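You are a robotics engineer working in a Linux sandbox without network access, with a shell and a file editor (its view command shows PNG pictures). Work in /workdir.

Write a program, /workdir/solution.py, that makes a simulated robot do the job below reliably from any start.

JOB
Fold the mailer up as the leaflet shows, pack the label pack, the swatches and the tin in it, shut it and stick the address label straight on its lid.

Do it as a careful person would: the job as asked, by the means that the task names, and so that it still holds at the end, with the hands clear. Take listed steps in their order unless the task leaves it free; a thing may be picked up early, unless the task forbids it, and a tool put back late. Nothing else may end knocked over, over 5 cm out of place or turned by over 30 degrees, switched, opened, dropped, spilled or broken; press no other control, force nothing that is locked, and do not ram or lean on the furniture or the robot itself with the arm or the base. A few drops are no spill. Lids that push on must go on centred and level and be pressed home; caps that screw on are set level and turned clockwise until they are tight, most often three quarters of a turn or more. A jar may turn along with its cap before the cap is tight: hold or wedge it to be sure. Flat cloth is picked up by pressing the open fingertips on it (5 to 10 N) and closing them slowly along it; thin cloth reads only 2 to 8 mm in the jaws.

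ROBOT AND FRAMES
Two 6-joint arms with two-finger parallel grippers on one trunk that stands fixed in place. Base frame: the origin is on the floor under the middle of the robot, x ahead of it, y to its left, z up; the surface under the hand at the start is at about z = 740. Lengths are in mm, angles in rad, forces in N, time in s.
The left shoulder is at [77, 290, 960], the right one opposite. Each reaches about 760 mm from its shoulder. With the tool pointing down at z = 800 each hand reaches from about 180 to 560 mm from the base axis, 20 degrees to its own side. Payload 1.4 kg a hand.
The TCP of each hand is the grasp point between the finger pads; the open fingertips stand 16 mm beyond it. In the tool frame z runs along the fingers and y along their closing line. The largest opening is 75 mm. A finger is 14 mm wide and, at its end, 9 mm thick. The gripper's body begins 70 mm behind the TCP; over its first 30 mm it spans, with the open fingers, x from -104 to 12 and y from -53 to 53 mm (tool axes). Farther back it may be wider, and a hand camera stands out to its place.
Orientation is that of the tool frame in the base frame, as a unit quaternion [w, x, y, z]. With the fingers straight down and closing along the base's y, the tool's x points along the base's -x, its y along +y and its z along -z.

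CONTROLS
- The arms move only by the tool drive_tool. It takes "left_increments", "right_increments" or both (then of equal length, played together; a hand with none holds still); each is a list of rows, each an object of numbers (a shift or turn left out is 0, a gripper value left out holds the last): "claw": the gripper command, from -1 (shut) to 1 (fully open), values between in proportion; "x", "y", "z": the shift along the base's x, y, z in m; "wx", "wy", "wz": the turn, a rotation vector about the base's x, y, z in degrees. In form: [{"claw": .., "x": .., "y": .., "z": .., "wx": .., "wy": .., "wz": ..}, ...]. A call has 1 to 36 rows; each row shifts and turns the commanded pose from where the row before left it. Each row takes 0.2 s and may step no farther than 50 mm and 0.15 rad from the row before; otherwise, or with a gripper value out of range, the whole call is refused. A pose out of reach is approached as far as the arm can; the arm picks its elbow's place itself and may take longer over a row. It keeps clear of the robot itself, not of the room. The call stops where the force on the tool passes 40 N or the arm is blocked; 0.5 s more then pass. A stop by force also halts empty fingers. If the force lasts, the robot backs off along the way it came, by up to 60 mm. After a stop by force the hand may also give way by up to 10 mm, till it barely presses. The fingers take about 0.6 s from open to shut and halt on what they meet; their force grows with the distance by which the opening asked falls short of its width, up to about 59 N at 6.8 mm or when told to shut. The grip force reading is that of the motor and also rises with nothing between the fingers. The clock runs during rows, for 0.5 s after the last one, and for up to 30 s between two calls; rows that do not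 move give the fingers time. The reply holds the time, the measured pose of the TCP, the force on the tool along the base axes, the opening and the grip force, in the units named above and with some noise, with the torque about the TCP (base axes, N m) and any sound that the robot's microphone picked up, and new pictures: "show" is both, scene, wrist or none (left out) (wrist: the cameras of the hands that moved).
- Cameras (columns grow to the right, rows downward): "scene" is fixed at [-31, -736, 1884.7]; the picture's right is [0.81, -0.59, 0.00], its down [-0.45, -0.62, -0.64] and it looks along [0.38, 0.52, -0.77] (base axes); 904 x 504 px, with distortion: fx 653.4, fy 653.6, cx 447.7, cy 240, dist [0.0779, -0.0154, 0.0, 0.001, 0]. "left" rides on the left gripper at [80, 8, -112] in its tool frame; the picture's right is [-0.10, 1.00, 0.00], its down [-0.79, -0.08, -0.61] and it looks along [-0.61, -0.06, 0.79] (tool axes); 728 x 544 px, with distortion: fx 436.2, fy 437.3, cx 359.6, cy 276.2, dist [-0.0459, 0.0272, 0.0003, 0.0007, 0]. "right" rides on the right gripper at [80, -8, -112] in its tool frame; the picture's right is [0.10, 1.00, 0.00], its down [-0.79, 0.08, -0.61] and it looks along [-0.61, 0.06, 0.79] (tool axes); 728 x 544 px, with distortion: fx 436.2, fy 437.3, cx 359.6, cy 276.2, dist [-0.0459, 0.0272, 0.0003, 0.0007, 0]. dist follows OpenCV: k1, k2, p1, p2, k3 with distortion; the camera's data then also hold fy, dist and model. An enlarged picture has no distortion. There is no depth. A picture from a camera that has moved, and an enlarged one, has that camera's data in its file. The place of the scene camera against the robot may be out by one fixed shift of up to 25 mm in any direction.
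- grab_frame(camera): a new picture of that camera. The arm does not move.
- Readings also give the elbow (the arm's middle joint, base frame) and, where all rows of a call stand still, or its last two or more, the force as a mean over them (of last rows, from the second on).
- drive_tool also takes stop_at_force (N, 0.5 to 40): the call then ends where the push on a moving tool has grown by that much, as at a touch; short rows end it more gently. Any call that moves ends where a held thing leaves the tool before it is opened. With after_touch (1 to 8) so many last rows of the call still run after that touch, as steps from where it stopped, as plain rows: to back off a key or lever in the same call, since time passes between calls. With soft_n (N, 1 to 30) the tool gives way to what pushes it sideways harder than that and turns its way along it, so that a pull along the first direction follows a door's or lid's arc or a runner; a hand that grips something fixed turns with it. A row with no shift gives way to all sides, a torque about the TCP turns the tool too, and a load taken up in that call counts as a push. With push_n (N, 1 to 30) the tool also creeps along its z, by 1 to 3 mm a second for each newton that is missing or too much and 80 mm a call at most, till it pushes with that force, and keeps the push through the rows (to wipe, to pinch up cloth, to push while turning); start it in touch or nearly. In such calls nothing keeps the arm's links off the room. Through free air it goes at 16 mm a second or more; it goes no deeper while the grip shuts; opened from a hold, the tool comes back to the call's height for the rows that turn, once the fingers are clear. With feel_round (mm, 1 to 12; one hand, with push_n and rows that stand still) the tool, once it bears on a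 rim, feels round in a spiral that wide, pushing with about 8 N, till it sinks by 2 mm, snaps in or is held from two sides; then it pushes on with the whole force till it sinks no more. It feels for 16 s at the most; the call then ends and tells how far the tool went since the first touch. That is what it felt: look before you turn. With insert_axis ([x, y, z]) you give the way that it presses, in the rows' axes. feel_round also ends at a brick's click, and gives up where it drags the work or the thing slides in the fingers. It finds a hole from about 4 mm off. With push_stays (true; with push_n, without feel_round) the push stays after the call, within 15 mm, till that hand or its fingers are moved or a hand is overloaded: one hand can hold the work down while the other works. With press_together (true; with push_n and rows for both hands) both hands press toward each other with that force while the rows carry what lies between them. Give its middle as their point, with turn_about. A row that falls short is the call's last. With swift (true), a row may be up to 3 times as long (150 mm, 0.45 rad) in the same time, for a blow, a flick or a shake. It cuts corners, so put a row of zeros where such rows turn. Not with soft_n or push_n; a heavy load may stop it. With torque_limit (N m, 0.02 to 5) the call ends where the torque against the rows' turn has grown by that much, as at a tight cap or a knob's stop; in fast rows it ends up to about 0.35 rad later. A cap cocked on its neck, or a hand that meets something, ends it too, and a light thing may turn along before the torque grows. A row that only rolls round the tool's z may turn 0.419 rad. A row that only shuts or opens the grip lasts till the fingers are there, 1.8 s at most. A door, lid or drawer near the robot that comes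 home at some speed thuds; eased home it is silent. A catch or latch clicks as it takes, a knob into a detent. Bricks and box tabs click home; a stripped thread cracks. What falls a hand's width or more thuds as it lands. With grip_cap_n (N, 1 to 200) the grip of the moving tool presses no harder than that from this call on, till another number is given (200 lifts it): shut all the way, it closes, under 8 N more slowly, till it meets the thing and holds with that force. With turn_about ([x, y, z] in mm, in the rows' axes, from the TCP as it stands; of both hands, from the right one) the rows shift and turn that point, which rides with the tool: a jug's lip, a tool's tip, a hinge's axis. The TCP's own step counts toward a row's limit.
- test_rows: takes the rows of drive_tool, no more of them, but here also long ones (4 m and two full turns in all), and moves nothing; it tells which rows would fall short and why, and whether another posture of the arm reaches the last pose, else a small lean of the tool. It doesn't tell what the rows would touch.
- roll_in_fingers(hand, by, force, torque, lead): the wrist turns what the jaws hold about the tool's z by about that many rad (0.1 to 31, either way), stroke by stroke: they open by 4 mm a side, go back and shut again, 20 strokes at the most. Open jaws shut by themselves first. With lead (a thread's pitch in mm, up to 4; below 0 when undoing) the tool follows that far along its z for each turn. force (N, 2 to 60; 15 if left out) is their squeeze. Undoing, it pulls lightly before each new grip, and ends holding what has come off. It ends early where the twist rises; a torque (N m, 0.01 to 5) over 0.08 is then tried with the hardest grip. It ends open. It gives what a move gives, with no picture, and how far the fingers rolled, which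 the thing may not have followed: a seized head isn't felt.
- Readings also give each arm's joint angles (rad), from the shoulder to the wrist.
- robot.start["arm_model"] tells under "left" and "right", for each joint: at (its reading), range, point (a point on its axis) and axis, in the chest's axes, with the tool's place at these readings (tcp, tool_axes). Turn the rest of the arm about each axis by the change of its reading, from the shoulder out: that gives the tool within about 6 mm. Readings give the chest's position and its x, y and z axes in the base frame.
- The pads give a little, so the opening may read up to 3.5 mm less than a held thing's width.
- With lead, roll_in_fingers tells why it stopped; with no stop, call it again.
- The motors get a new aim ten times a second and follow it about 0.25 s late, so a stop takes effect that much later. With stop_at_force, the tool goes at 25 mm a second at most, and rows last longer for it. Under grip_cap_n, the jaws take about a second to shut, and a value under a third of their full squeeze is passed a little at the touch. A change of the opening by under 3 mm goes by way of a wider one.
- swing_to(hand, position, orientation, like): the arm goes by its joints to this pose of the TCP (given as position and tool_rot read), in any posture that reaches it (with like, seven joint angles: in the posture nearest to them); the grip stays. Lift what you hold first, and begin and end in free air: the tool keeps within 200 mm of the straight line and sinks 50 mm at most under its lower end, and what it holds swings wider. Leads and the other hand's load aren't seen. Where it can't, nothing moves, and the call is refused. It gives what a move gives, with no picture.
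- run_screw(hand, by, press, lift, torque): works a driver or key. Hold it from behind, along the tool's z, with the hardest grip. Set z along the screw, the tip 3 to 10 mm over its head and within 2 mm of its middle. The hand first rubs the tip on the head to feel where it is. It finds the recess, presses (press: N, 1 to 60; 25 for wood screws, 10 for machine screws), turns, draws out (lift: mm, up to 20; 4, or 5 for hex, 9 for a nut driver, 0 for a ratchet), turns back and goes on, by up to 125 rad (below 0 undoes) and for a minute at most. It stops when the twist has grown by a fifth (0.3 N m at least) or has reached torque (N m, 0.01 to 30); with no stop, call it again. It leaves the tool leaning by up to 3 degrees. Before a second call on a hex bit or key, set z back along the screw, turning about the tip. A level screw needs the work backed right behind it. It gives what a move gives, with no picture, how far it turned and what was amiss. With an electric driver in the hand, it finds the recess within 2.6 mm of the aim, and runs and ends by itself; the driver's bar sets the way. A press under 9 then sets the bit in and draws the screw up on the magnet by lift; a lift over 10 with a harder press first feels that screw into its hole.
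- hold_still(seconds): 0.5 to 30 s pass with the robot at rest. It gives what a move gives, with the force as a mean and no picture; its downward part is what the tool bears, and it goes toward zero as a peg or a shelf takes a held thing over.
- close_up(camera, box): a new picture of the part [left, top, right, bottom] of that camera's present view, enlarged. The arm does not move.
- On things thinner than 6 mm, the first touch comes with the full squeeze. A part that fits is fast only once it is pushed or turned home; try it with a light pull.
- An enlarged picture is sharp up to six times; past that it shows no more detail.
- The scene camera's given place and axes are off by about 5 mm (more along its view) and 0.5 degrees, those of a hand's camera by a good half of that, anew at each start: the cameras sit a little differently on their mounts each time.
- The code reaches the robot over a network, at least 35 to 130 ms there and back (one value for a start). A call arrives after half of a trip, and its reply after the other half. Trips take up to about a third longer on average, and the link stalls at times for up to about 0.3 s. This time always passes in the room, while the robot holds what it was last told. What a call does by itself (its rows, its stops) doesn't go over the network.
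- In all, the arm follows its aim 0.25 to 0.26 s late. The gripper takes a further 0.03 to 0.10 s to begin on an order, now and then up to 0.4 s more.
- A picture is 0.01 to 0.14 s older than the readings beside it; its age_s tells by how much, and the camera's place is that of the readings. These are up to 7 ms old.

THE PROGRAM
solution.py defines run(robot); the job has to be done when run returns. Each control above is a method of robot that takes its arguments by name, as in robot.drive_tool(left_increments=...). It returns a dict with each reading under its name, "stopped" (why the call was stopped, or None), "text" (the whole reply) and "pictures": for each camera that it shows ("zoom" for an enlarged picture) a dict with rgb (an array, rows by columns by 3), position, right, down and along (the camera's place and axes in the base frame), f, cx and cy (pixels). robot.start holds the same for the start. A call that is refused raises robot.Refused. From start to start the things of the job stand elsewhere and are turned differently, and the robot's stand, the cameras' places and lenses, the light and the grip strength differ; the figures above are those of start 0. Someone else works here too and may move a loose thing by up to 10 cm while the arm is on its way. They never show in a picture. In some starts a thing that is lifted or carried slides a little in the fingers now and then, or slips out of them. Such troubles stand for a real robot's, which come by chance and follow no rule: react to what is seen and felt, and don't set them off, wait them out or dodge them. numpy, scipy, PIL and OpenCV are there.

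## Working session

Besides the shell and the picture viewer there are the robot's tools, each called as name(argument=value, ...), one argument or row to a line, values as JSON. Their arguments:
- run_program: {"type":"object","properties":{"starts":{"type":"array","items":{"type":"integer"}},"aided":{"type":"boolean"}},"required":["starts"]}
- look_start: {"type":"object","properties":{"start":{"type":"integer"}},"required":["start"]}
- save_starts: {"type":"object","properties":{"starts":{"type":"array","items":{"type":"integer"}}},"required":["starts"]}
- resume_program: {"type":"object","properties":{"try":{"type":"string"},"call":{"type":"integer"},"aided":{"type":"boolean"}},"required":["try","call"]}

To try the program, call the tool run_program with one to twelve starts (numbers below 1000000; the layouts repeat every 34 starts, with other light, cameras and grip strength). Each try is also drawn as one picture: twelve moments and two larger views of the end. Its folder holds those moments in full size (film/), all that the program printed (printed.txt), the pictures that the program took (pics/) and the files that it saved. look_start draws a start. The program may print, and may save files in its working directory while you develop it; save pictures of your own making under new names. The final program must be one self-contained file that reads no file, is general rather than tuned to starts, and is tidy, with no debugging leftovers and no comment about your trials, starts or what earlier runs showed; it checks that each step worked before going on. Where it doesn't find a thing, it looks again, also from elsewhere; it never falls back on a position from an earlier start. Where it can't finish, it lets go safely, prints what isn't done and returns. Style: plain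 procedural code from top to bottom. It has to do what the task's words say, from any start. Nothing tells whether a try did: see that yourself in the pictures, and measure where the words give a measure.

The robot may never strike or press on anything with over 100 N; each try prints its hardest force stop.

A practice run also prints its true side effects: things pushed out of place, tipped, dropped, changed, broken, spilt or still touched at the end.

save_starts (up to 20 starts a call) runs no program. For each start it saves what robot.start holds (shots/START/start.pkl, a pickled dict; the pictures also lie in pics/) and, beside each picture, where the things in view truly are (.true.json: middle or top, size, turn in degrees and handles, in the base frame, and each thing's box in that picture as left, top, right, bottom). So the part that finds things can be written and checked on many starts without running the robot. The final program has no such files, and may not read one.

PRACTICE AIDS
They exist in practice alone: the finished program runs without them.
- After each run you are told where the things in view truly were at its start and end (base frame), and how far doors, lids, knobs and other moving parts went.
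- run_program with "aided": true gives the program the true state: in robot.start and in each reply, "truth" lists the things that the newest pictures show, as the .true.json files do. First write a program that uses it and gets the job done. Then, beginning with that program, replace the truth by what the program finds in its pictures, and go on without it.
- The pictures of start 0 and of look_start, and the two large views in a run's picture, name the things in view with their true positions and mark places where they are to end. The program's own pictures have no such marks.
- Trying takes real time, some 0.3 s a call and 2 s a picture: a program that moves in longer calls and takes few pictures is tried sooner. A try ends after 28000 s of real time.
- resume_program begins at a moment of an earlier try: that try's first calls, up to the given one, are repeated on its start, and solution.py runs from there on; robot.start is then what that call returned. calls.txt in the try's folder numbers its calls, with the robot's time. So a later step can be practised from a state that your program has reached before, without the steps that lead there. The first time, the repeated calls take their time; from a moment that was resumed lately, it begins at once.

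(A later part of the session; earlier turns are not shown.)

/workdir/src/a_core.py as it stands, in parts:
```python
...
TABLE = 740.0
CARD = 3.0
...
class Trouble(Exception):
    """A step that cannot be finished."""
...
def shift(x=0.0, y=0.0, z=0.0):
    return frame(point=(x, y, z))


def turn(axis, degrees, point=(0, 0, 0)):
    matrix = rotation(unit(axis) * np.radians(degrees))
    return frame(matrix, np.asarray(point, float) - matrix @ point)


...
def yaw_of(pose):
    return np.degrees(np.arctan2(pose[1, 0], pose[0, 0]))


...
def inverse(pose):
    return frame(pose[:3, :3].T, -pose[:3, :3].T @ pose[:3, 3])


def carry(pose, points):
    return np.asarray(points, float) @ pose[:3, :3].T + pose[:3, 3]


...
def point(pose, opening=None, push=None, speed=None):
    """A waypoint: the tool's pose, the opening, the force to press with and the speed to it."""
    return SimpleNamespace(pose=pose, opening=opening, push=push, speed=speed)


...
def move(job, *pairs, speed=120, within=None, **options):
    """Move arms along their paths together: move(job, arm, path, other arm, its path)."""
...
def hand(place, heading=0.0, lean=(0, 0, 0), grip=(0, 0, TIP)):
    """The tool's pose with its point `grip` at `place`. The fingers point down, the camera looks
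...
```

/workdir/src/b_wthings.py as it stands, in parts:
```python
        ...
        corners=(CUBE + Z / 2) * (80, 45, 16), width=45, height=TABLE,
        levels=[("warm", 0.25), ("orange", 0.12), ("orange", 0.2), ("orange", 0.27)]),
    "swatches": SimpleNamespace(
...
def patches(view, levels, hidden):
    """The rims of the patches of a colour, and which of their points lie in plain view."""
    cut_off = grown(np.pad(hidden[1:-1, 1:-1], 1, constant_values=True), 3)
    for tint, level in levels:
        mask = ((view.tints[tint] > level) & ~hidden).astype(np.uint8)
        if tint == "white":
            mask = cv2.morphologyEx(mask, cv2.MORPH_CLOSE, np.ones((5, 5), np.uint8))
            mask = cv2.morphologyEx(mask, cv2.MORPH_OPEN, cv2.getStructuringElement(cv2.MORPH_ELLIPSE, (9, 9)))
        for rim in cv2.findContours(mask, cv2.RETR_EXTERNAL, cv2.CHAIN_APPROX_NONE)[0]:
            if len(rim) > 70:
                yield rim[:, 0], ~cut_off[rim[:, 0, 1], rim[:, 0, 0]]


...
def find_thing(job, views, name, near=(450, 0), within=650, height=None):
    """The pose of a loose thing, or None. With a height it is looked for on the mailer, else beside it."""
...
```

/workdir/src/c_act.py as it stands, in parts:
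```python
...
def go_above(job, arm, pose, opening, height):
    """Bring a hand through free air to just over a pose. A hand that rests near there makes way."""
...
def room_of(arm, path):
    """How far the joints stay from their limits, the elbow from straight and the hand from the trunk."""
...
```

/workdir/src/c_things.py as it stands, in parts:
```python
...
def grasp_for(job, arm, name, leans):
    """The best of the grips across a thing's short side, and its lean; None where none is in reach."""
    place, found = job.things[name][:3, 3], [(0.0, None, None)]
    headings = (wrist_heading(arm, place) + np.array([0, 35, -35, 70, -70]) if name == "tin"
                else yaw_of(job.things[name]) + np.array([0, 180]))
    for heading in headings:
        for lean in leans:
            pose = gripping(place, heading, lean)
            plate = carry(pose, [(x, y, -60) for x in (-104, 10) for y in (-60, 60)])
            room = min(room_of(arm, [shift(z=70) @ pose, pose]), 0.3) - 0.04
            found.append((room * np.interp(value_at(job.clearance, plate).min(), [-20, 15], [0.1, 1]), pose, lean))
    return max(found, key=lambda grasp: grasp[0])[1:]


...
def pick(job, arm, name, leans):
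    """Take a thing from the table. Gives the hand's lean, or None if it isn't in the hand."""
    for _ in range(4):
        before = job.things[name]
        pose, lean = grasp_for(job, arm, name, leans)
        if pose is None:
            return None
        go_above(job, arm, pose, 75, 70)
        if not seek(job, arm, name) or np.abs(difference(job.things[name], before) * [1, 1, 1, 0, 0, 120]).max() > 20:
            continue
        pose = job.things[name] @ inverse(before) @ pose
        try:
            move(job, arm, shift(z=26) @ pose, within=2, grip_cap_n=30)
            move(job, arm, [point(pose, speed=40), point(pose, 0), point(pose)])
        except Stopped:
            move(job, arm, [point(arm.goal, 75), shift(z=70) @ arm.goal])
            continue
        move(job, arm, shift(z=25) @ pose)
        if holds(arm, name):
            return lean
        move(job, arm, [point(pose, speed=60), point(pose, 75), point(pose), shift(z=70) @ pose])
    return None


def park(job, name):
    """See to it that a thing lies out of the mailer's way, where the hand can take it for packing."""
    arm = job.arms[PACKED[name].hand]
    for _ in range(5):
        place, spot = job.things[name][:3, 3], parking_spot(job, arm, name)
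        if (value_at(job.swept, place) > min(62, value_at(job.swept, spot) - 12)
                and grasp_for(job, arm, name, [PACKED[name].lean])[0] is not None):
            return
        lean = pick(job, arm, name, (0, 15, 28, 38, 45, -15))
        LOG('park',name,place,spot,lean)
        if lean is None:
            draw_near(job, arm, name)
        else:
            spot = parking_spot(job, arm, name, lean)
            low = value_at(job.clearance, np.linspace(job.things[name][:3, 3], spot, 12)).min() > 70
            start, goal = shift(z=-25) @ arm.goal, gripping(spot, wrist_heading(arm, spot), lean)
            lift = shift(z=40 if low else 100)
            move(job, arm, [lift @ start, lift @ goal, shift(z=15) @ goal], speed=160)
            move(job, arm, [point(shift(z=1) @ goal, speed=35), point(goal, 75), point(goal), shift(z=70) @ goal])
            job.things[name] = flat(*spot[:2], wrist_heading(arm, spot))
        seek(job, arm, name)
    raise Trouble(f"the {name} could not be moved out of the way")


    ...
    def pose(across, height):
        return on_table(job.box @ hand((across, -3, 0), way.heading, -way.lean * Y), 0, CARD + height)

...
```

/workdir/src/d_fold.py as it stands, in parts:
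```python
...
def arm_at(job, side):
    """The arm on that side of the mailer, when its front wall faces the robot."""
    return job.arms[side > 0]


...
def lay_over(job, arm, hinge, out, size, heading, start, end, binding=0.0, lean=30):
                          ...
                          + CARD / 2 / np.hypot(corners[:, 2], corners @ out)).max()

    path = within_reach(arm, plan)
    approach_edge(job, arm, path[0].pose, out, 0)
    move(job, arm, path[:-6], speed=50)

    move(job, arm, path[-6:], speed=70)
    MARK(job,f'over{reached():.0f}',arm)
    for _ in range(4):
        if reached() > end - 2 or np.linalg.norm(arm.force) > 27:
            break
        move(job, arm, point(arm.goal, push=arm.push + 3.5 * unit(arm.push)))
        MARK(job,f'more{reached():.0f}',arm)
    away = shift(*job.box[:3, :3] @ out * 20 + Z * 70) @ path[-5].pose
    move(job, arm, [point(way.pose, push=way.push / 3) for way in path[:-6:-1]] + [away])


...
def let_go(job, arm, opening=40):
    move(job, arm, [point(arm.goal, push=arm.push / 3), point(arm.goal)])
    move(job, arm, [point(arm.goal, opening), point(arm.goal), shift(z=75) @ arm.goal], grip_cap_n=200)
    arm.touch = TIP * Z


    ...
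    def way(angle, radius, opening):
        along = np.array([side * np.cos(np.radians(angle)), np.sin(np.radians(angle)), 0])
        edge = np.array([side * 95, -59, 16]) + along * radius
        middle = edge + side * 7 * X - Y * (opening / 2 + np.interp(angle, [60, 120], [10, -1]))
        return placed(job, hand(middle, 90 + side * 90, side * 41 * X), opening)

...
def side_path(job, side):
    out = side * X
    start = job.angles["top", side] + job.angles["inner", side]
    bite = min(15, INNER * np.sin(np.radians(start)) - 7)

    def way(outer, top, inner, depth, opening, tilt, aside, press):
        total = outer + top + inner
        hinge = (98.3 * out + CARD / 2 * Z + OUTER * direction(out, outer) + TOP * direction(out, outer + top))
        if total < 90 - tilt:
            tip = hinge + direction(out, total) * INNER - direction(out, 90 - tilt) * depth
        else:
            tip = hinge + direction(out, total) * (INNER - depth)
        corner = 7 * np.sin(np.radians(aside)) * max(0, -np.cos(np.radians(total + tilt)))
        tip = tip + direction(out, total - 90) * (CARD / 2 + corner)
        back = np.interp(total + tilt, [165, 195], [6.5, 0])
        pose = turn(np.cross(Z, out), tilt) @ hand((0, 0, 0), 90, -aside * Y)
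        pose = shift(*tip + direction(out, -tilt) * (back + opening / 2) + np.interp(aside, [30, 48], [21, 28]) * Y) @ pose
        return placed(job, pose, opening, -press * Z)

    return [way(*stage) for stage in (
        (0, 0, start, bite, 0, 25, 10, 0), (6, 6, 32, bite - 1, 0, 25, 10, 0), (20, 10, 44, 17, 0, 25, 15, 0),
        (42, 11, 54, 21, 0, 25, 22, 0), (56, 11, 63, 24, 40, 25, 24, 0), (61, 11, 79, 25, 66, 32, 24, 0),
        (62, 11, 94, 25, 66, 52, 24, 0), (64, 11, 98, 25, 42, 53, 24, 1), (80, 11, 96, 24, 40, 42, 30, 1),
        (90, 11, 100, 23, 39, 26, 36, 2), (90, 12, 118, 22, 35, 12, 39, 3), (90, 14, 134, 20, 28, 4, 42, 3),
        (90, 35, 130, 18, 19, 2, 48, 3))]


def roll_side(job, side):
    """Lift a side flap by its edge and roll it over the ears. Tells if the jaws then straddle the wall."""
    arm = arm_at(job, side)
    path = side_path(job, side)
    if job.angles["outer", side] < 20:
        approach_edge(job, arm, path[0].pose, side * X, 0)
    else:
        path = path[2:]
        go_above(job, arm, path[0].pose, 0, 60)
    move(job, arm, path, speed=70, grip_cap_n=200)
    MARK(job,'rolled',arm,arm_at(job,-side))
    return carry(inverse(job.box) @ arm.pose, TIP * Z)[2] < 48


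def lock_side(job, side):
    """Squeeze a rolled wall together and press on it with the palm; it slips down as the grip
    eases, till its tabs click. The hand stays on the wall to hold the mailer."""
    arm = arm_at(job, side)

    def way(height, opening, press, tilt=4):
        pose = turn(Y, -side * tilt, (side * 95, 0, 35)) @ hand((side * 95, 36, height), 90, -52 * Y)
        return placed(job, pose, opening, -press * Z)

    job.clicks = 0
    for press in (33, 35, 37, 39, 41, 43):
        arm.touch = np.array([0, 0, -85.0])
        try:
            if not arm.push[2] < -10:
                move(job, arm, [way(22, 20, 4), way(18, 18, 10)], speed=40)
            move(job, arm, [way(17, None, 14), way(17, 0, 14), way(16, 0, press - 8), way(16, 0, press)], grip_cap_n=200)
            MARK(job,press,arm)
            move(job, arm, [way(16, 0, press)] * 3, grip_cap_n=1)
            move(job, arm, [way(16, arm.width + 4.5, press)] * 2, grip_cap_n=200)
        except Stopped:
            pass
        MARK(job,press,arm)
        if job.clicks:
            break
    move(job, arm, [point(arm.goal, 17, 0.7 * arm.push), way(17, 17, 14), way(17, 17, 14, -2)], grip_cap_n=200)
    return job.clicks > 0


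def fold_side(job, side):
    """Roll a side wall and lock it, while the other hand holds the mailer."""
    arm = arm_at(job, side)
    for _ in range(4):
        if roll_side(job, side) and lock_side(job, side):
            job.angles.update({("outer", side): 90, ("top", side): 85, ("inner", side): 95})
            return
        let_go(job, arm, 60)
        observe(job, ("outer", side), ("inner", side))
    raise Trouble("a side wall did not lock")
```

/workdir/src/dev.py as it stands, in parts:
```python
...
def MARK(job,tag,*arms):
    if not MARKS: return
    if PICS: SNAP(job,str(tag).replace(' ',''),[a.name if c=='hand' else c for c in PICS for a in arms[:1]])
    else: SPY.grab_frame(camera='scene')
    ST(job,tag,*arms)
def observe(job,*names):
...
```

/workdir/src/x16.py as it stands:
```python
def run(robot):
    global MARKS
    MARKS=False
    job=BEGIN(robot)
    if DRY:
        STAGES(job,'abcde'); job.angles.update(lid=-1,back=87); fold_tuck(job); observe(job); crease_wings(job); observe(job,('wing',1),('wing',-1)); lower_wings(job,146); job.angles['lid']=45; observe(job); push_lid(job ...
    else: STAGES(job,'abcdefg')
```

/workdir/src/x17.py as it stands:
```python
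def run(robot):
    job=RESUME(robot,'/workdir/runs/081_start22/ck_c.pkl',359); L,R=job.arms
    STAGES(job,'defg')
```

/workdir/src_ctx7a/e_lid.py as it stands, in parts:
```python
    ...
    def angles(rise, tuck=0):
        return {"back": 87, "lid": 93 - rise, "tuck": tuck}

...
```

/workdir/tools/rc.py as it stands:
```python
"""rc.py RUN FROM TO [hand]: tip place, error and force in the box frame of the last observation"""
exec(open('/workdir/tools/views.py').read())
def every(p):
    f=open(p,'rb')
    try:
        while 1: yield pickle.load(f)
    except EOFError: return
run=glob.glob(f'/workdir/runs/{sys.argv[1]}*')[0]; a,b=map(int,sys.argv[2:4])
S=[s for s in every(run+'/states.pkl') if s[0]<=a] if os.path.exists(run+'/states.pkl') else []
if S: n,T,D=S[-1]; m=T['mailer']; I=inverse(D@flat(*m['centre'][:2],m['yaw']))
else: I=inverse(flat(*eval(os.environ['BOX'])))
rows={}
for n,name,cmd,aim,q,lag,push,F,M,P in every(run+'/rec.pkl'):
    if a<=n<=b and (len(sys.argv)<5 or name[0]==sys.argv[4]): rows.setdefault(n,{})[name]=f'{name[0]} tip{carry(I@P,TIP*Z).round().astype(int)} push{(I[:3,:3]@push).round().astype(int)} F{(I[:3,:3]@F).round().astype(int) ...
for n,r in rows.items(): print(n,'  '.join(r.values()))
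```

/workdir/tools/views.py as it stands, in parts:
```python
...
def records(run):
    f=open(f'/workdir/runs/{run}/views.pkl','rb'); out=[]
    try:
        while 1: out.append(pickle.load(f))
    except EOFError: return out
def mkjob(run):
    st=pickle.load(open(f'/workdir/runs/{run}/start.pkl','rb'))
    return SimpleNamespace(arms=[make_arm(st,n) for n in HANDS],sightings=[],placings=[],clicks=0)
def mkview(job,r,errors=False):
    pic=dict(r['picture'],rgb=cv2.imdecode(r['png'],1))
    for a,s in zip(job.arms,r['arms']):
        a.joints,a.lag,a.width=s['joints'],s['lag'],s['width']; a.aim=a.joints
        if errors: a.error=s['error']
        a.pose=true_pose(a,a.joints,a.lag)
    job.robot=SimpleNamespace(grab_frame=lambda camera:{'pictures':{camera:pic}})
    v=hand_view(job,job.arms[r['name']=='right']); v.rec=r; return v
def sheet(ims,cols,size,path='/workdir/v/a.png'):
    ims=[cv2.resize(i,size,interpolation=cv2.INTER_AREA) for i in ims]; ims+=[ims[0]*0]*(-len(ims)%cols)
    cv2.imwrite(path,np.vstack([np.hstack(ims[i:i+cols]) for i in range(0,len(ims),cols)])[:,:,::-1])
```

```bash
cd /workdir && cat > l3 <<'E'
#!/bin/bash
# l3 [lines] [width] [run]
cd /workdir; d=$(ls -d runs/${3:-}*/ | sort | tail -1); cat $d/log.txt | sed -E 's/[a-zA-Z]+~-?[0-9]+ //g; s/ +/ /g; s/\[ /[/g; s/[lr][fb]e=(8[7-9]|9[0-3]) //g; s/[lr]W=-?[0-3] //g; s/T=-?1 //; s/[lr][OPI]=(8[4-9]|9[0-5]) //g; s/([0-9])\.[0-9]?([] ])/\1\2/g; s/, 74[12]\]/]/; s/,t0//; s/; the commanded pose.*//' | cut -c1-${2:-190} | tail -${1:-40}
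E
chmod +x l3; ./l3 70
```

```text
[370 602s] 34 l:tip[-97 73 47] err[-2 -6 0] F[0 -0 9] w2 F=88 B=33 lP=1 lI=22 box=[377, -11],-94
[380 620s] 64 r:tip[96 43 49] err[1 -8 2] F[-0 -3 13] w2 F=88 B=64 rI=18 box=[369, -14],-95
[390 637s] 91 l:tip[-93 26 40] err[1 -4 6] F[0 0 12 ] w2 F=88 B=92 L=-10 lO=1 lP=1 lI=22 box=[370, -13],-95
[395 640s] ==> F=88 B=92 L=-9 lO=1 lP=1 lI=22 box=[370, -13],-95
[405 660s] rolled r:tip[76 42 59] err[-14 14 29] F[10 -11 24] w27 l:tip[-108 44 40] err[-14 1 6] F[-4 3 7] w2 rfe=113 rP=-2 rI=122 box=[386, -1],-90
[411 668s] ==> F=88 B=92 L=-7 lP=1 lI=22 box=[386, -2],-90
[413 679s] ~ stopped in row 34 (right hand): the held thing left the tool
[417 683s] rolled r:tip[90 25 37] err[-0 -2 8] F[2 -9 17] w20 l:tip[-93 38 41] err[-13 2 6] F[-0 3 8] w2 lP=1 rP=21 rI=137 box=[387, -2],-89
[420 687s] 33 r:tip[95 26 10] err[-0 -9 -5] F[9 -6 33] w10 B=92 lP=1 rP=57 rI=123 box=[389, 1],-89
[423 689s] 33 r:tip[96 26 2] err[-0 -9 -13] F[2 0 28] w16 B=91 lP=1 rP=70 rI=108 box=[389, 1],-89
[425 691s] 35 r:tip[95 22 3] err[-1 -13 -12] F[8 -5 36] w9 B=91 lP=1 rP=67 rI=113 box=[387, 1],-90
[428 694s] 35 r:tip[97 23 1] err[1 -12 -14] F[1 -2 33] w15 B=91 lP=1 rP=70 rI=110 box=[387, 1],-90
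[430 696s] 37 r:tip[96 22 2] err[-0 -13 -13] F[7 -6 37] w9 B=91 lP=1 rP=68 rI=112 box=[387, 2],-90
[433 699s] 37 r:tip[96 22 0] err[0 -13 -15] F[1 -3 35] w15 B=91 lP=1 rP=69 rI=109 box=[387, 2],-90
[435 701s] 39 r:tip[96 22 1] err[0 -13 -14] F[6 -5 38] w9 B=91 lP=1 rP=67 rI=113 box=[387, 2],-90
[438 704s] 39 r:tip[97 22 0] err[0 -13 -15] F[0 -3 36] w15 B=91 lP=1 rP=69 rI=109 box=[387, 2],-90
[439 706s] ~ stopped in row 7 (right hand): the force on the tool passed its limit at 40 N (the readings are from after the stop)
[443 709s] 41 r:tip[89 31 13] err[-0 -0 0] F[4 -1 4] w9 B=91 lP=1 rP=66 rI=114 box=[387, 2],-90
[445 713s] ~ stopped in row 5 (right hand): the force on the tool passed its limit at 46 N (the readings are from after the stop)
[449 715s] 43 r:tip[89 32 14] err[-0 0 0] F[3 -2 2] w8 B=91 lP=1 rP=64 rI=116 box=[388, 2],-90
[451 718s] ~ stopped in row 1 (right hand): the held thing left the tool
[459 728s] ==> F=88 B=92 L=-6 lP=1 lI=22 box=[384, -3],-91
[463 741s] rolled r:tip[90 16 19 ] err[0 -11 -10] F[-0 -0 2] w20 l:tip[-93 39 41] err[-12 3 6] F[-3 -0 12] w2 B=92 lP=1 rP=43 rI=126 box=[387, -3],-90
[464 744s] ~ stopped in row 6 (right hand): the held thing left the tool
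[469 749s] 33 r:tip[100 20 2 ] err[4 -15 -14] F[9 -6 36] w11 B=91 lP=1 rP=58 rI=121 box=[387, -3],-89
[472 752s] 33 r:tip[102 20 0] err[6 -15 -15] F[-0 -5 34] w17 B=91 lP=1 rP=70 rI=110 box=[387, -3],-89
[473 754s] ~ stopped in row 6 (right hand): the force on the tool passed its limit at 42 N (the readings are from after the stop)
[477 757s] 35 r:tip[89 26 11 ] err[-0 -0 -0 ] F[3 -1 4] w8 B=91 lP=1 rP=65 rI=115 box=[389, 2],-90
[479 761s] ~ stopped in row 5 (right hand): the force on the tool passed its limit at 45 N (the readings are from after the stop)
[483 764s] 37 r:tip[85 26 11] err[-0 -0 -0 ] F[2 -0 1 ] w8 lP=1 rP=59 rI=121 box=[395, 3],-88
[486 768s] 39 r:tip[96 19 -0] err[0 -16 -16] F[6 -8 37] w12 B=91 lP=1 rP=59 rI=120 box=[395, 0],-87
[489 770s] 39 r:tip[99 21 -1] err[2 -14 -17] F[0 -4 35] w19 B=91 lP=1 rP=60 rI=119 box=[395, 0],-87
[491 773s] 41 r:tip[96 19 -1] err[0 -16 -17] F[5 -4 35] w12 B=91 lP=1 rP=60 rI=119 box=[395, 0],-88
[494 775s] 41 r:tip[98 20 -1] err[2 -15 -17] F[-0 -4 34] w18 B=91 lP=1 rP=61 rI=119 box=[395, 0],-87
[496 778s] 43 r:tip[96 19 -2] err[0 -16 -18] F[5 -5 36] w12 B=91 lP=1 rP=61 rI=119 box=[395, 0],-88
[499 780s] 43 r:tip[98 20 -1] err[2 -15 -17] F[-1 -5 36] w18 B=91 lP=1 rP=61 rI=118 box=[395, 0],-88
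[506 790s] ==> F=82 B=92 L=-5 lbe=86 lP=1 lI=22 lW=-4 box=[394, -7],-86
[510 804s] rolled r:tip[91 14 17] err[1 -13 -12] F[-1 0 2 ] w19 l:tip[-94 39 41] err[-12 6 7] F[-3 -1 11] w2 B=92 lbe=84 lP=1 lW=-5 rP=47 rI=122 box=[400, -8],-83
[511 807s] ~ stopped in row 6 (right hand): the held thing left the tool
[515 812s] ~ stopped in row 5 (right hand): the force on the tool passed its limit at 43 N (the readings are from after the stop)
[519 814s] 33 r:tip[87 25 11] err[-0 -0 0] F[3 -2 3] w8 lbe=86 lP=1 lW=-4 rP=58 rI=122 box=[403, 0],-84
[522 818s] 35 r:tip[96 19 -0] err[0 -16 -16] F[6 -4 31] w12 lbe=84 lP=1 lW=-5 rP=58 rI=121 box=[404, -2],-82
[525 820s] 35 r:tip[98 20 -0] err[1 -15 -16] F[0 -3 29] w18 lbe=84 lP=1 lW=-5 rP=60 rI=120 box=[404, -2],-82
[527 822s] 37 r:tip[96 20 -1 ] err[0 -15 -17] F[5 -7 34 ] w12 lbe=84 lP=1 lW=-5 rP=60 rI=120 box=[404, -2],-82
[530 825s] 37 r:tip[98 21 -1] err[2 -14 -17] F[2 -5 33 ] w18 lbe=84 lP=1 lW=-5 rP=61 rI=119 box=[404, -2],-82
[532 827s] 39 r:tip[96 20 -1] err[-0 -15 -17] F[8 -6 36] w12 lbe=84 lP=1 lW=-5 rP=60 rI=119 box=[404, -2],-82
[535 830s] 39 r:tip[98 21 -1] err[2 -14 -17] F[1 -4 35] w19 lbe=84 lP=1 lW=-5 rP=62 rI=118 box=[404, -2],-82
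[536 832s] ~ stopped in row 7 (right hand): the force on the tool passed its limit at 42 N (the readings are from after the stop)
[540 835s] 41 r:tip[83 29 10] err[-0 0 0] F[2 -1 0] w8 lbe=86 lP=1 lW=-4 rP=59 rI=120 box=[405, 3],-83
[542 837s] ~ stopped in row 2 (right hand): the force on the tool passed its limit at 40 N (the readings are from after the stop)
[546 840s] 43 r:tip[89 31 12] err[0 -0 -0] F[1 -1 -0] w14 lbe=83 lP=1 lW=-5 rP=60 rI=120 box=[408, -2],-81
[553 851s] ==> F=81 B=92 L=-5 lbe=80 lP=1 lI=22 lW=-6 box=[403, -14],-81
[553 851s] EXC Trouble('a side wall did not lock') [('run', "STAGES(job,'defg')"), ('STAGES', "globals()['stage_'+c](job); SAVE(job,c)"), ('stage_d', 'fold_side(job, 1)')]
[554 851s] F=81 B=92 L=-5 lbe=80 lP=1 lI=22 lW=-6 box=[403, -14],-81
```

```bash
cd /workdir && ./l3 40 200 065 | grep -vE '^\[[0-9 s]*\] (==>|CHECK)' | cut -c1-170 | tail -16; BOX='(384,-22,-93)' python3 tools/rc.py 065 300 312 r | head -12; python3 tools/rc.py 083 417 424 r
```

```text
[321 560s] ~ stopped (left hand): the held thing left the tool
[327 566s] shut l:tip[-89 29 5] err[6 -7 -10] F[-4 -4 32] w9 lP=58 lI=122 box=[385, -35],-100
[327 566s] [90.5, 57.5, 121] 50.5
[328 568s] ~ heard: click, click
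[329 568s] eased l:tip[-90 29 2 ] err[5 -6 -14 ] F[-2 -2 29] w10 box=[385, -35],-100
[329 568s] [90.4, 85.4, 95] 4.2
[331 569s] 33 l:tip[-92 29 1] err[4 -6 -14] F[0 -1 30] w15 box=[385, -35],-100
[331 569s] [89.6, 86.6, 93] 0.3
418 r tip[93 33 24] push[  0   0 -10] F[ 5 -9 19] dq[ 15 -21   9   2   7 -21]
419 r tip[95 26 11] push[  0   0 -33] F[ 9 -6 34] dq[  8  -2  28 -17 -31 -29]
421 r tip[96 26  5] push[  0   0 -33] F[ 1  0 28] dq[  7  22  24 -29 -29 -24]
422 r tip[96 26  3] push[  0   0 -33] F[ 2  0 28] dq[  8  28  20 -25 -26 -20]
424 r tip[95 23  3] push[  0   0 -35] F[ 8 -5 36] dq[  8  15  26  -8 -38  14]
```

```bash
cd /workdir
python3 - <<'E'
import numpy as np
d=lambda a:np.array([np.cos(np.radians(a)),np.sin(np.radians(a))])
for O,P,I,dep,tilt in((62,11,86,25,45),(66,11,87,25,47),(79,11,78,27,43),(91,11,73,29,38),(91,11,96,26,24),(91,12,117,22,12)):
    tot=O+P+I; h0=np.array([98.3,1.5]); h=h0+63*d(O)+6.8*d(O+P); tip=h+d(tot)*(60.1-dep)+d(tot-90)*4+d(-tilt)*np.interp(tot+tilt,[165,195],[6.5,0])
    n=d(O-90); t=((h0+1.5*n-tip)@n)/(d(-tilt)@n); ot=tip+t*d(-tilt); e=h+d(tot)*60.1
    print(O,tot,'open',round(t),'below corner',round(63-(ot-h0)@d(O)),'flap z at 95',round(h[1]+(95-h[0])*np.tan(np.radians(tot))),'tip',tip.round())
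E
```

```text
62 159 open 40 below corner 5 flap z at 95 77 tip [99. 80.]
66 164 open 41 below corner 10 flap z at 95 74 tip [93. 79.]
79 168 open 42 below corner 11 flap z at 95 73 tip [79. 81.]
91 175 open 43 below corner 13 flap z at 95 71 tip [65. 78.]
91 198 open 40 below corner 17 flap z at 95 71 tip [62. 64.]
91 220 open 36 below corner 22 flap z at 95 71 tip [64. 50.]
```

```bash
cd /workdir && python3 - <<'E'
p='src/d_fold.py'; s=open(p).read()
a=s.index("        (42, 11, 54, 21, 0, 25, 22, 0),"); b=s.index("def roll_side(")
s=s[:a]+'''        (42, 11, 54, 21, 0, 25, 22, 0), (56, 11, 63, 24, 40, 25, 24, 0), (61, 11, 77, 25, 66, 32, 24, 0),
        (63, 11, 86, 25, 66, 48, 24, 0), (66, 11, 86, 25, 43, 49, 24, 0), (79, 11, 76, 26, 43, 45, 28, 0),
        (93, 11, 68, 28, 43, 38, 32, 0), (93, 11, 92, 25, 40, 24, 36, 0), (91, 12, 117, 22, 35, 12, 40, 2),
        (90, 14, 134, 20, 28, 4, 45, 3), (90, 35, 130, 18, 19, 2, 51, 3))]


'''+s[b:]
s=s.replace("np.interp(aside, [30, 48], [21, 28])","np.interp(aside, [30, 40, 51], [21, 30, 44])")
s=s.replace("hand((side * 95, 36, height), 90, -52 * Y)","hand((side * 95, 45, height), 90, -52 * Y)")
s=s.replace('''    for press in (33, 35, 37, 39, 41, 43):
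        arm.touch = np.array([0, 0, -85.0])
        try:
            if not arm.push[2] < -10:
                move(job, arm, [way(22, 20, 4), way(18, 18, 10)], speed=40)
''','''    for press in (32, 34, 36, 36):
        arm.touch = np.array([0, 0, -85.0])
        try:
            if arm.push[2] > -10:
                move(job, arm, [way(24, 20, 3), way(18, 18, 10)], speed=40)
                MARK(job,'set',arm)
''')
open(p,'w').write(s)
E
./mk x16.py; for j in 4; do (JOB=/workdir/v/job$j.pkl python3 -W ignore tools/dry.py $j 2>&1 | grep -E '!!|EXC|time|rror' | cut -c1-170); done; sed -i 's/for _ in range(4):\n        if roll_side/XX/' src/d_fold.py; python3 - <<'E'
p='/workdir/src/d_fold.py'; s=open(p).read()
s=s.replace("    for _ in range(4):\n        if roll_side","    for _ in range(2):\n        if roll_side")
open(p,'w').write(s)
E
./mk x17.py
```

```text
time 573
```

resume_program(
  try="081_start22",
  call=359,
  aided=true,
)

```text
start 22: the program ran to its end; ended at 890 s after 223 calls; force stops 1, the hardest at 44 N; side effects: none; picture: runs/084_start22/film.png
truly, at the start (base frame, mm): mailer middle [446.0, -28.0, 741.0], turned 153.0 degrees; label pack middle [492.0, 183.0, 748.0], turned -113.0 degrees; mailer inside top [445.0, -32.0, 743.0], turned 153.0 degrees; swatches middle [419.0, 288.0, 748.0], turned 114.0 degrees; tin middle [391.0, -359.0, 748.0], turned -179.0 degrees; address label middle [551.0, -434.0, 815.0], turned -93.0 degrees; mailer right lid wing middle [265.0, -137.0, 741.0], turned to 0.0 degrees (shut 90.0, open 0.0); mailer lid middle [364.0, -187.0, 741.0], turned to -0.0 degrees (shut 90.0, open 0.0); mailer tuck flap middle [324.0, -263.0, 741.0], turned to -0.0 degrees (shut 90.0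, open 0.0); mailer right back ear middle [298.0, -51.0, 741.0], turned to 0.0 degrees (shut 90.0, open 0.0); mailer back wall middle [405.0, -109.0, 741.0], turned to -0.0 degrees (shut 90.0, open 0.0); mailer left lid wing middle [461.0, -239.0, 741.0], turned to 0.0 degrees (shut 90.0, open 0.0); mailer right outer wall middle [331.0, 32.0, 741.0], turned to -0.0 degrees (shut 90.0, open 0.0); mailer right wall top middle [300.0, 48.0, 741.0], turned to -0.0 degrees (shut 90.0, open 0.0); mailer left back ear middle [513.0, -163.0, 741.0], turned to 0.0 degrees (shut 90.0, open 0.0); mailer right inner wall middle [270.0, 64.0, 741.0], turned to -0.0 degrees (shut 90.0, open 0.0)
truly, at the end (base frame, mm): mailer middle [385.0, 11.0, 741.0], turned -91.0 degrees; label pack middle [381.0, 52.0, 751.0], turned 179.0 degrees; mailer inside top [389.0, 11.0, 743.0], turned -91.0 degrees; swatches middle [388.0, 337.0, 748.0], turned -174.0 degrees; tin middle [403.0, -399.0, 748.0], turned 174.0 degrees; address label middle [551.0, -434.0, 815.0], turned -93.0 degrees; mailer left lid wing middle [459.0, 120.0, 862.0], turned to -1.3 degrees (shut 90.0, open 0.0); mailer left wall top middle [386.0, 106.0, 805.0], turned to 84.0 degrees (shut 90.0, open 0.0); mailer right lid wing middle [455.0, -101.0, 862.0], turned to -1.3 degrees (shut 90.0, open 0.0); mailer tuck flap middle [466.0, 9.0, 946.0], turned to 0.3 degrees (shut 90.0, open 0.0); mailer left front ear middle [353.0, 106.0, 772.0], turned to 89.5 degrees (shut 90.0, open 0.0); mailer left outer wall middle [386.0, 109.0, 773.0], turned to 89.6 degrees (shut 90.0, open 0.0); mailer left inner wall middle [386.0, 102.0, 774.0], turned to 95.3 degrees (shut 90.0, open 0.0); mailer right wall top middle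 [383.0, -84.0, 805.0], turned to 86.7 degrees (shut 90.0, open 0.0); mailer left back ear middle [422.0, 105.0, 774.0], turned to 89.5 degrees (shut 90.0, open 0.0); mailer lid middle [457.0, 9.0, 861.0], turned to -0.5 degrees (shut 90.0, open 0.0)
truly, parts that move: mailer right lid wing turns from 90 (shut) to 0 (open) degrees: 0 at the start, -1.4 to 0.6 on the way, -1.3 at the end; mailer lid turns from 90 (shut) to 0 (open) degrees: -0 at the start, -10.6 to 0.1 on the way, -0.5 at the end; mailer tuck flap turns from 90 (shut) to 0 (open) degrees: -0 at the start, -0 to 0.4 on the way, 0.3 at the end; mailer right back ear turns from 90 (shut) to 0 (open) degrees: 0 at the start, 0 to 90.3 on the way, 89.5 at the end; mailer back wall turns from 90 (shut) to 0 (open) degrees: -0 at the start, -0.1 to 92.3 on the way, 84.1 at the end; mailer left lid wing turns from 90 (shut) to 0 (open) degrees: 0 at the start, -2.4 to 0.3 on the way, -1.3 at the end; mailer right outer wall turns from 90 (shut) to 0 (open) degrees: -0 at the start, -0 to 90.6 on the way, 89.5 at the end; mailer right wall top turns from 90 (shut) to 0 (open) degrees: -0 at the start, -0 to 87.7 on the way, 86.7 at the end
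```

```bash
cd /workdir; ./l3 70 150 | sed -E 's/ (lP=1|lI=22|B=9[12]|F=8[6-9])//g' | tail -n +4
```

```text
[398 643s] ==> L=-8 lO=1 box=[370, -19],-94
[405 662s] ~ stopped in row 6 (right hand): the held thing left the tool
[409 665s] rolled r:tip[86 40 27] err[-4 -4 -2] F[1 -0 6 ] w15 l:tip[-100 50 53 ] err[-0 5 18] F[-1 -1 12] w2 lO=1 rP=42 rI=130 box=[384, -15],-9
[410 668s] ~ stopped in row 5 (right hand): the held thing left the tool
[411 668s] ~ stopped (right hand): the held thing left the tool
[414 670s] set r:tip[88 43 16] err[-7 -1 -1] F[-1 -0 10] w18 lO=1 rP=49 rI=124 box=[384, -15],-91
[416 672s] 32 r:tip[91 37 7 ] err[-4 -7 -9] F[8 -6 33] w9 lO=1 rP=57 rI=123 box=[385, -12],-92
[419 675s] 32 r:tip[93 36 2] err[-3 -8 -13] F[-0 -2 30] w16 lO=1 rP=69 rI=110 box=[385, -12],-92
[421 677s] 34 r:tip[91 35 3] err[-4 -9 -12] F[4 -3 32] w8 lO=1 rP=68 rI=112 box=[385, -12],-92
[424 679s] 34 r:tip[91 35 2] err[-4 -9 -13] F[-0 -1 29] w15 lO=1 rP=70 rI=108 box=[385, -12],-92
[426 681s] 36 r:tip[91 34 3 ] err[-5 -10 -13 ] F[3 0 29] w9 lO=1 rP=68 rI=112 box=[385, -12],-93
[429 684s] 36 r:tip[91 34 2] err[-4 -10 -14 ] F[-0 1 28] w14 lO=1 rP=70 rI=108 box=[385, -12],-93
[431 686s] 36 r:tip[90 33 2] err[-6 -11 -13] F[3 0 30 ] w9 lO=1 rP=68 rI=112 box=[385, -11],-93
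[434 689s] 36 r:tip[90 33 1] err[-5 -11 -14] F[-0 1 28] w14 lO=1 rP=69 rI=109 box=[385, -11],-93
[441 699s] ==> L=-4 lO=1 box=[388, -14],-91
[445 712s] rolled r:tip[92 27 14] err[2 -16 -15] F[-0 -0 2] w19 l:tip[-97 43 52] err[-5 11 18] F[-1 -0 12] w2 lO=1 rP=55 rI=121 box=[392, -12],-9
[447 715s] set r:tip[96 36 11] err[0 -8 -6] F[0 -3 15] w18 lO=1 rP=66 rI=114 box=[392, -12],-90
[448 717s] ~ stopped in row 4 (right hand): the force on the tool passed its limit at 44 N (the readings are from after the stop)
[452 719s] 32 r:tip[87 37 13] err[-0 -0 -0 ] F[1 1 3] w8 lO=1 rP=63 rI=117 box=[393, -9],-90
[454 721s] set r:tip[93 38 12 ] err[-2 -6 -6] F[-0 -4 13] w18 lO=1 rP=69 rI=110 box=[393, -9],-90
[456 723s] 34 r:tip[94 31 2] err[-2 -13 -13] F[6 -4 37] w9 lO=1 rP=67 rI=113 box=[393, -9],-90
[459 726s] 34 r:tip[95 32 0] err[-0 -13 -15] F[0 -2 30] w16 lO=1 rP=69 rI=110 box=[393, -9],-90
[461 728s] 36 r:tip[93 30 1] err[-2 -14 -14] F[6 -3 32] w9 lO=1 rP=68 rI=112 box=[393, -8],-90
[464 730s] 36 r:tip[95 30 0] err[-0 -14 -16 ] F[-1 -1 30] w14 lO=1 rP=70 rI=110 box=[393, -8],-90
[466 732s] 36 r:tip[93 30 1] err[-2 -14 -14] F[7 -5 37] w9 lO=1 rP=69 rI=111 box=[393, -8],-90
[467 734s] ~ heard: click, click
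[469 736s] 36 r:tip[95 31 0] err[-0 -13 -15] F[-1 -3 33] w15 lO=1 box=[393, -8],-90
[476 746s] ==> B=84 L=-1 box=[393, -9, 745],-90,t2
[484 764s] ~ stopped in row 6 (left hand): the held thing left the tool
[488 767s] rolled l:tip[-82 42 30] err[8 -1 1 ] F[0 -1 6] w19 r:tip[98 29 10] err[-1 -9 -6] F[-0 2 5] w17 lP=36 lI=129 box=[400, -16],-93
[490 769s] set l:tip[-84 45 17] err[12 0 -0] F[1 -4 12] w18 lP=47 lI=124 box=[400, -16],-93
[491 770s] ~ stopped in row 1 (left hand): the held thing left the tool
[495 773s] 32 l:tip[-90 39 8 ] err[6 -5 -8 ] F[-8 -4 31] w9 lP=57 lI=122 box=[401, -18],-93
[496 774s] ~ heard: click, click
[498 776s] 32 l:tip[-92 39 3] err[3 -5 -12] F[1 -0 26] w16 B=84 box=[401, -18],-93
[508 788s] ==> box=[401, -17],-92
[508 788s] CHECKPOINT d call 508
[519 802s] ==> box=[386, 5],-89
[558 858s] in l:tip[-42 -3 13] err[-0 -0 2] F[1 -0 0] w44 B=84 box=[387, 5],-90
[564 869s] inside label pack None
[581 890s] EXC Trouble('the label pack is nowhere to be seen') [('run', "STAGES(job,'defg')"), ('STAGES', "globals()['stage_'+c](job); SAVE(job,c)"), 
[582 890s] box=[385, 11],-91
```

```bash
cd /workdir && grep -E '^\[(390|398|409|414|416|419|445|466|469|476|488|495|498) ' runs/084_start22/log.txt | sed -E 's/ +/ /g; s/[rl]:tip[^w]*w[0-9]+//g; s/[lr]W.-?[0-9]+ //g; s/T.-?[0-9]+ //' | cut -c1-190; python3 tools/rc.py 084 398 416 l | cut -c1-70
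```

```text
[398 643s] ==> F=88 B=92 L=-8 lfe=90 lbe=89 lO=1 lP=1 lI=22 rfe~89 rbe~90 rI~18 box=[370, -19, 741],-94,t0
[409 665s] rolled   F~88 B~92 L~-8 lfe=90 lbe=88 lO=1 lP=1 lI~22 rfe=90 rbe=90 rO=91 rP=42 rI=130 box=[384, -15, 741],-91,t0
[414 670s] set  F~88 B~92 L~-8 lfe=90 lbe=88 lO=1 lP=1 lI~22 rfe=90 rbe=90 rO=90 rP=49 rI=124 box=[384, -15, 741],-91,t0
[416 672s] 32  F~88 B~92 L~-8 lfe=90 lbe=89 lO=1 lP=1 lI~22 rfe=90 rbe=90 rO=90 rP=57 rI=123 box=[385, -12, 741],-92,t0
[419 675s] 32  F~88 B~92 L~-8 lfe=90 lbe=89 lO=1 lP=1 lI~22 rfe=90 rbe=90 rO=90 rP=69 rI=110 box=[385, -12, 741],-92,t0
[445 712s] rolled   F~88 B~91 L~-4 lfe=90 lbe=87 lO=1 lP=1 lI~22 rfe=90 rbe=90 rO=90 rP=55 rI=121 box=[392, -12, 741],-90,t0
[466 732s] 36  F~88 B~91 L~-4 lfe=90 lbe=88 lO=1 lP=1 lI~22 rfe=90 rbe=90 rO=90 rP=69 rI=111 box=[393, -8, 741],-90,t0
[469 736s] 36  F~88 B~91 L~-4 lfe=90 lbe=88 lO=1 lP=1 lI~22 rfe=90 rbe=90 rO=90 rP=88 rI=93 box=[393, -8, 741],-90,t0
[476 746s] ==> F=87 B=84 L=-1 lfe~90 lbe=88 lO~1 lP~1 lI~22 rfe=90 rbe=90 rO=90 rP=87 rI=92 box=[393, -9, 745],-90,t2
[488 767s] rolled   F~87 B~84 L~-1 lfe=90 lbe=90 lO=90 lP=36 lI=129 rfe=90 rbe=90 rO=90 rP=87 rI=93 box=[400, -16, 741],-93,t0
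[495 773s] 32  F~87 B~84 L~-1 lfe=90 lbe=90 lO=90 lP=57 lI=122 rfe=90 rbe=90 rO=90 rP=87 rI=93 box=[401, -18, 741],-93,t0
[498 776s] 32  F~87 B=84 L~-1 lfe=90 lbe=90 lO=90 lP=85 lI=95 rfe=90 rbe=90 rO=90 rP=87 rI=93 box=[401, -18, 741],-93,t0
399 l tip[-96  42  53] push[  0   0 -10] F[-1 -6 19] dq[ 13 -61   9  2
400 l tip[-96  43  53] push[  0   0 -10] F[-1 -6 19] dq[ 13 -61   9  2
401 l tip[-96  43  53] push[  0   0 -10] F[-2 -6 19] dq[ 14 -61   7  3
402 l tip[-96  43  53] push[  0   0 -10] F[-1 -6 19] dq[ 14 -60   8  2
403 l tip[-96  43  53] push[  0   0 -10] F[-1 -6 18] dq[ 14 -60   8  2
404 l tip[-101   49   53] push[  0   0 -10] F[-1 -3 16] dq[  5 -52   9
405 l tip[-102   52   55] push[  0   0 -10] F[ 0 -1  5] dq[  4 -52   9
406 l tip[-102   52   55] push[  0   0 -10] F[0 0 0] dq[  3 -53   8  -
407 l tip[-102   52   55] push[  0   0 -10] F[ 1  1 -1] dq[  3 -53   8
408 l tip[-101   50   53] push[  0   0 -10] F[-2 -1 13] dq[  6 -48   8
410 l tip[-101   52   55] push[  0   0 -10] F[ 0 -1  3] dq[  6 -51   8
411 l tip[-102   53   55] push[  0   0 -10] F[ 1 -1  1] dq[  5 -51   7
412 l tip[-102   53   55] push[  0   0 -10] F[0 0 0] dq[  5 -51   6  -
413 l tip[-102   51   53] push[  0   0 -10] F[-1 -1 14] dq[  4 -48   9
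415 l tip[-103   53   53] push[  0   0 -10] F[-2  1 12] dq[  0 -43   7
```

```bash
cd /workdir && cat > /tmp/g.py <<'E'
exec(open('/workdir/tools/views.py').read())
R=records('084_start22'); print([(r['n'],r['name'][0],r['tag'][0] if r['tag'] else '') for r in R if r['n']>515])
ims=[]
for r in R:
    if 519<r['n']<566:
        im=cv2.imdecode(r['png'],1); cv2.putText(im,str(r['n']),(5,40),0,1.3,(255,0,0),3); ims.append(im)
sheet(ims[:1]+ims[-3:],4,(380,284))
E
python3 /tmp/g.py; sed -n '520,558p' runs/084_start22/calls.txt | awk '{printf "%s:%s ",$1,substr($4,1,4)}'
```

```text
[(517, 'l', 'observe'), (518, 'r', 'observe'), (522, 'l', ''), (525, 'l', ''), (528, 'l', ''), (531, 'l', ''), (534, 'l', ''), (537, 'l', ''), (540, 'l', ''), (543, 'l', ''), (546, 'l', ''), (563, 'l', ''), (566, 'l', ''), (569, 'l', ''), (572, 'l', ''), (575, 'l', ''), (578, 'l', ''), (581, 'l', '')]
520:driv 521:hold 522:grab 523:driv 524:hold 525:grab 526:driv 527:hold 528:grab 529:driv 530:hold 531:grab 532:driv 533:hold 534:grab 535:driv 536:hold 537:grab 538:driv 539:hold 540:grab 541:driv 542:hold 543:grab 544:driv 545:hold 546:grab 547:driv 548:driv 549:driv 550:driv 551:driv 552:driv 553:driv 554:driv 555:driv 556:driv 557:driv 558:grab 
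```

View /workdir/v/a.png

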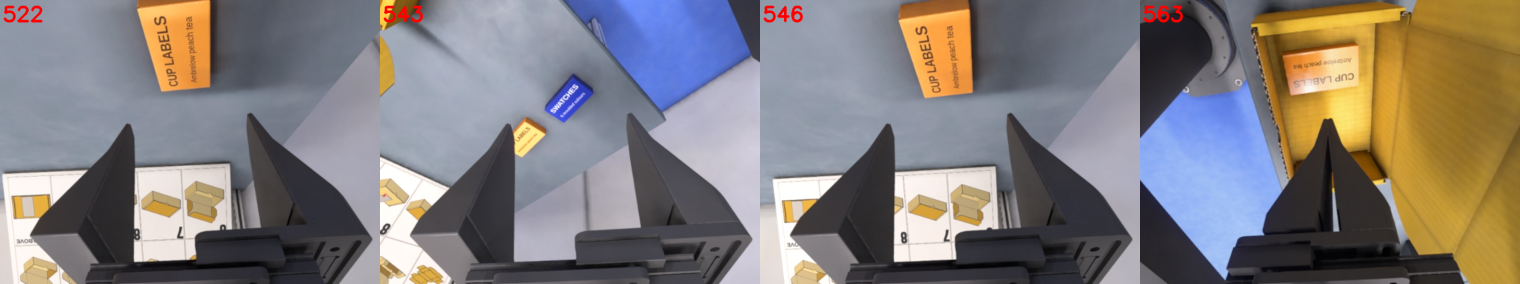

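```bash
cd /workdir && python3 - <<'E'
p='src/b_vis.py'; s=open(p).read()
s=s.replace('''            "white":''','''            "peach": (red - green) / (np.abs(red - blue) + 12) * (red > blue + 20),
            "white":''')
open(p,'w').write(s)
p='src/b_wthings.py'; s=open(p).read()
s=s.replace('''levels=[("warm", 0.25), ("orange", 0.12), ("orange", 0.2), ("orange", 0.27)]),''','''levels=[("warm", 0.25), ("orange", 0.12)] + [("peach", level) for level in (0.14, 0.2, 0.26, 0.32, 0.38, 0.45)]),''')
open(p,'w').write(s)
p='src/c_things.py'; s=open(p).read()
s=s.replace("        go_above(job, arm, pose, 75, 70)\n        if not seek","        go_above(job, arm, pose @ shift(z=-75), 75, 0)\n        if not seek")
s=s.replace("room_of(arm, [shift(z=70) @ pose, pose])","room_of(arm, [pose @ shift(z=-75), pose])")
s=s.replace("point(goal, 75), point(goal), shift(z=70) @ goal])","point(goal, 75), point(goal),\n                            shift(z=25) @ goal, goal @ shift(z=-75)])")
s=s.replace("point(pose, 75), point(pose), shift(z=70) @ pose])","point(pose, 75), point(pose), shift(z=40) @ pose])")
open(p,'w').write(s)
p='src/d_fold.py'; s=open(p).read()
a=s.index("def fold_side(")
s=s[:a]+'''def fold_side(job, side):
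    """Roll a side wall and lock it, while the other hand holds the mailer. A hand that holds the
    back wall must ease it a little, so that the rolled wall's top fits in beside it."""
    arm, holder = arm_at(job, side), arm_at(job, -side)
    hold, by_ear = point(holder.goal, push=holder.push), job.angles["outer", -side] < 45
    for _ in range(3):
        if roll_side(job, side):
            if by_ear:
                eased = job.box @ turn(X, -4, (0, 59, 0)) @ inverse(job.box) @ holder.pose
                move(job, holder, point(eased, push=-3 * Z))
            if lock_side(job, side):
                job.angles.update({("outer", side): 90, ("top", side): 85, ("inner", side): 95})
                return
            move(job, holder, hold)
        let_go(job, arm, 60)
        observe(job, ("outer", side), ("inner", side))
    raise Trouble("a side wall did not lock")


'''
open(p,'w').write(s)
E
cat > /tmp/g.py <<'E'
exec(open('/workdir/tools/views.py').read())
os.system('cp runs/081_start22/start.pkl runs/084_start22/')
job=mkjob('084_start22')
for r in records('084_start22'):
    if r['n']==563:
        v=mkview(job,r,True); job.box=r['box']; p=find_thing(job,[v],'label pack',job.box[:3,3],100,TABLE+CARD); print(p if p is None else (carry(inverse(job.box),p[:3,3]),yaw_of(p)))
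E
python3 /tmp/g.py; ./mk x16.py; JOB=/workdir/v/job22.pkl python3 -W ignore tools/dry.py 22 2>&1 | grep -E '!!|EXC|time|rror' | cut -c1-170; ./mk x17.py
```

```text
None
time 594
```

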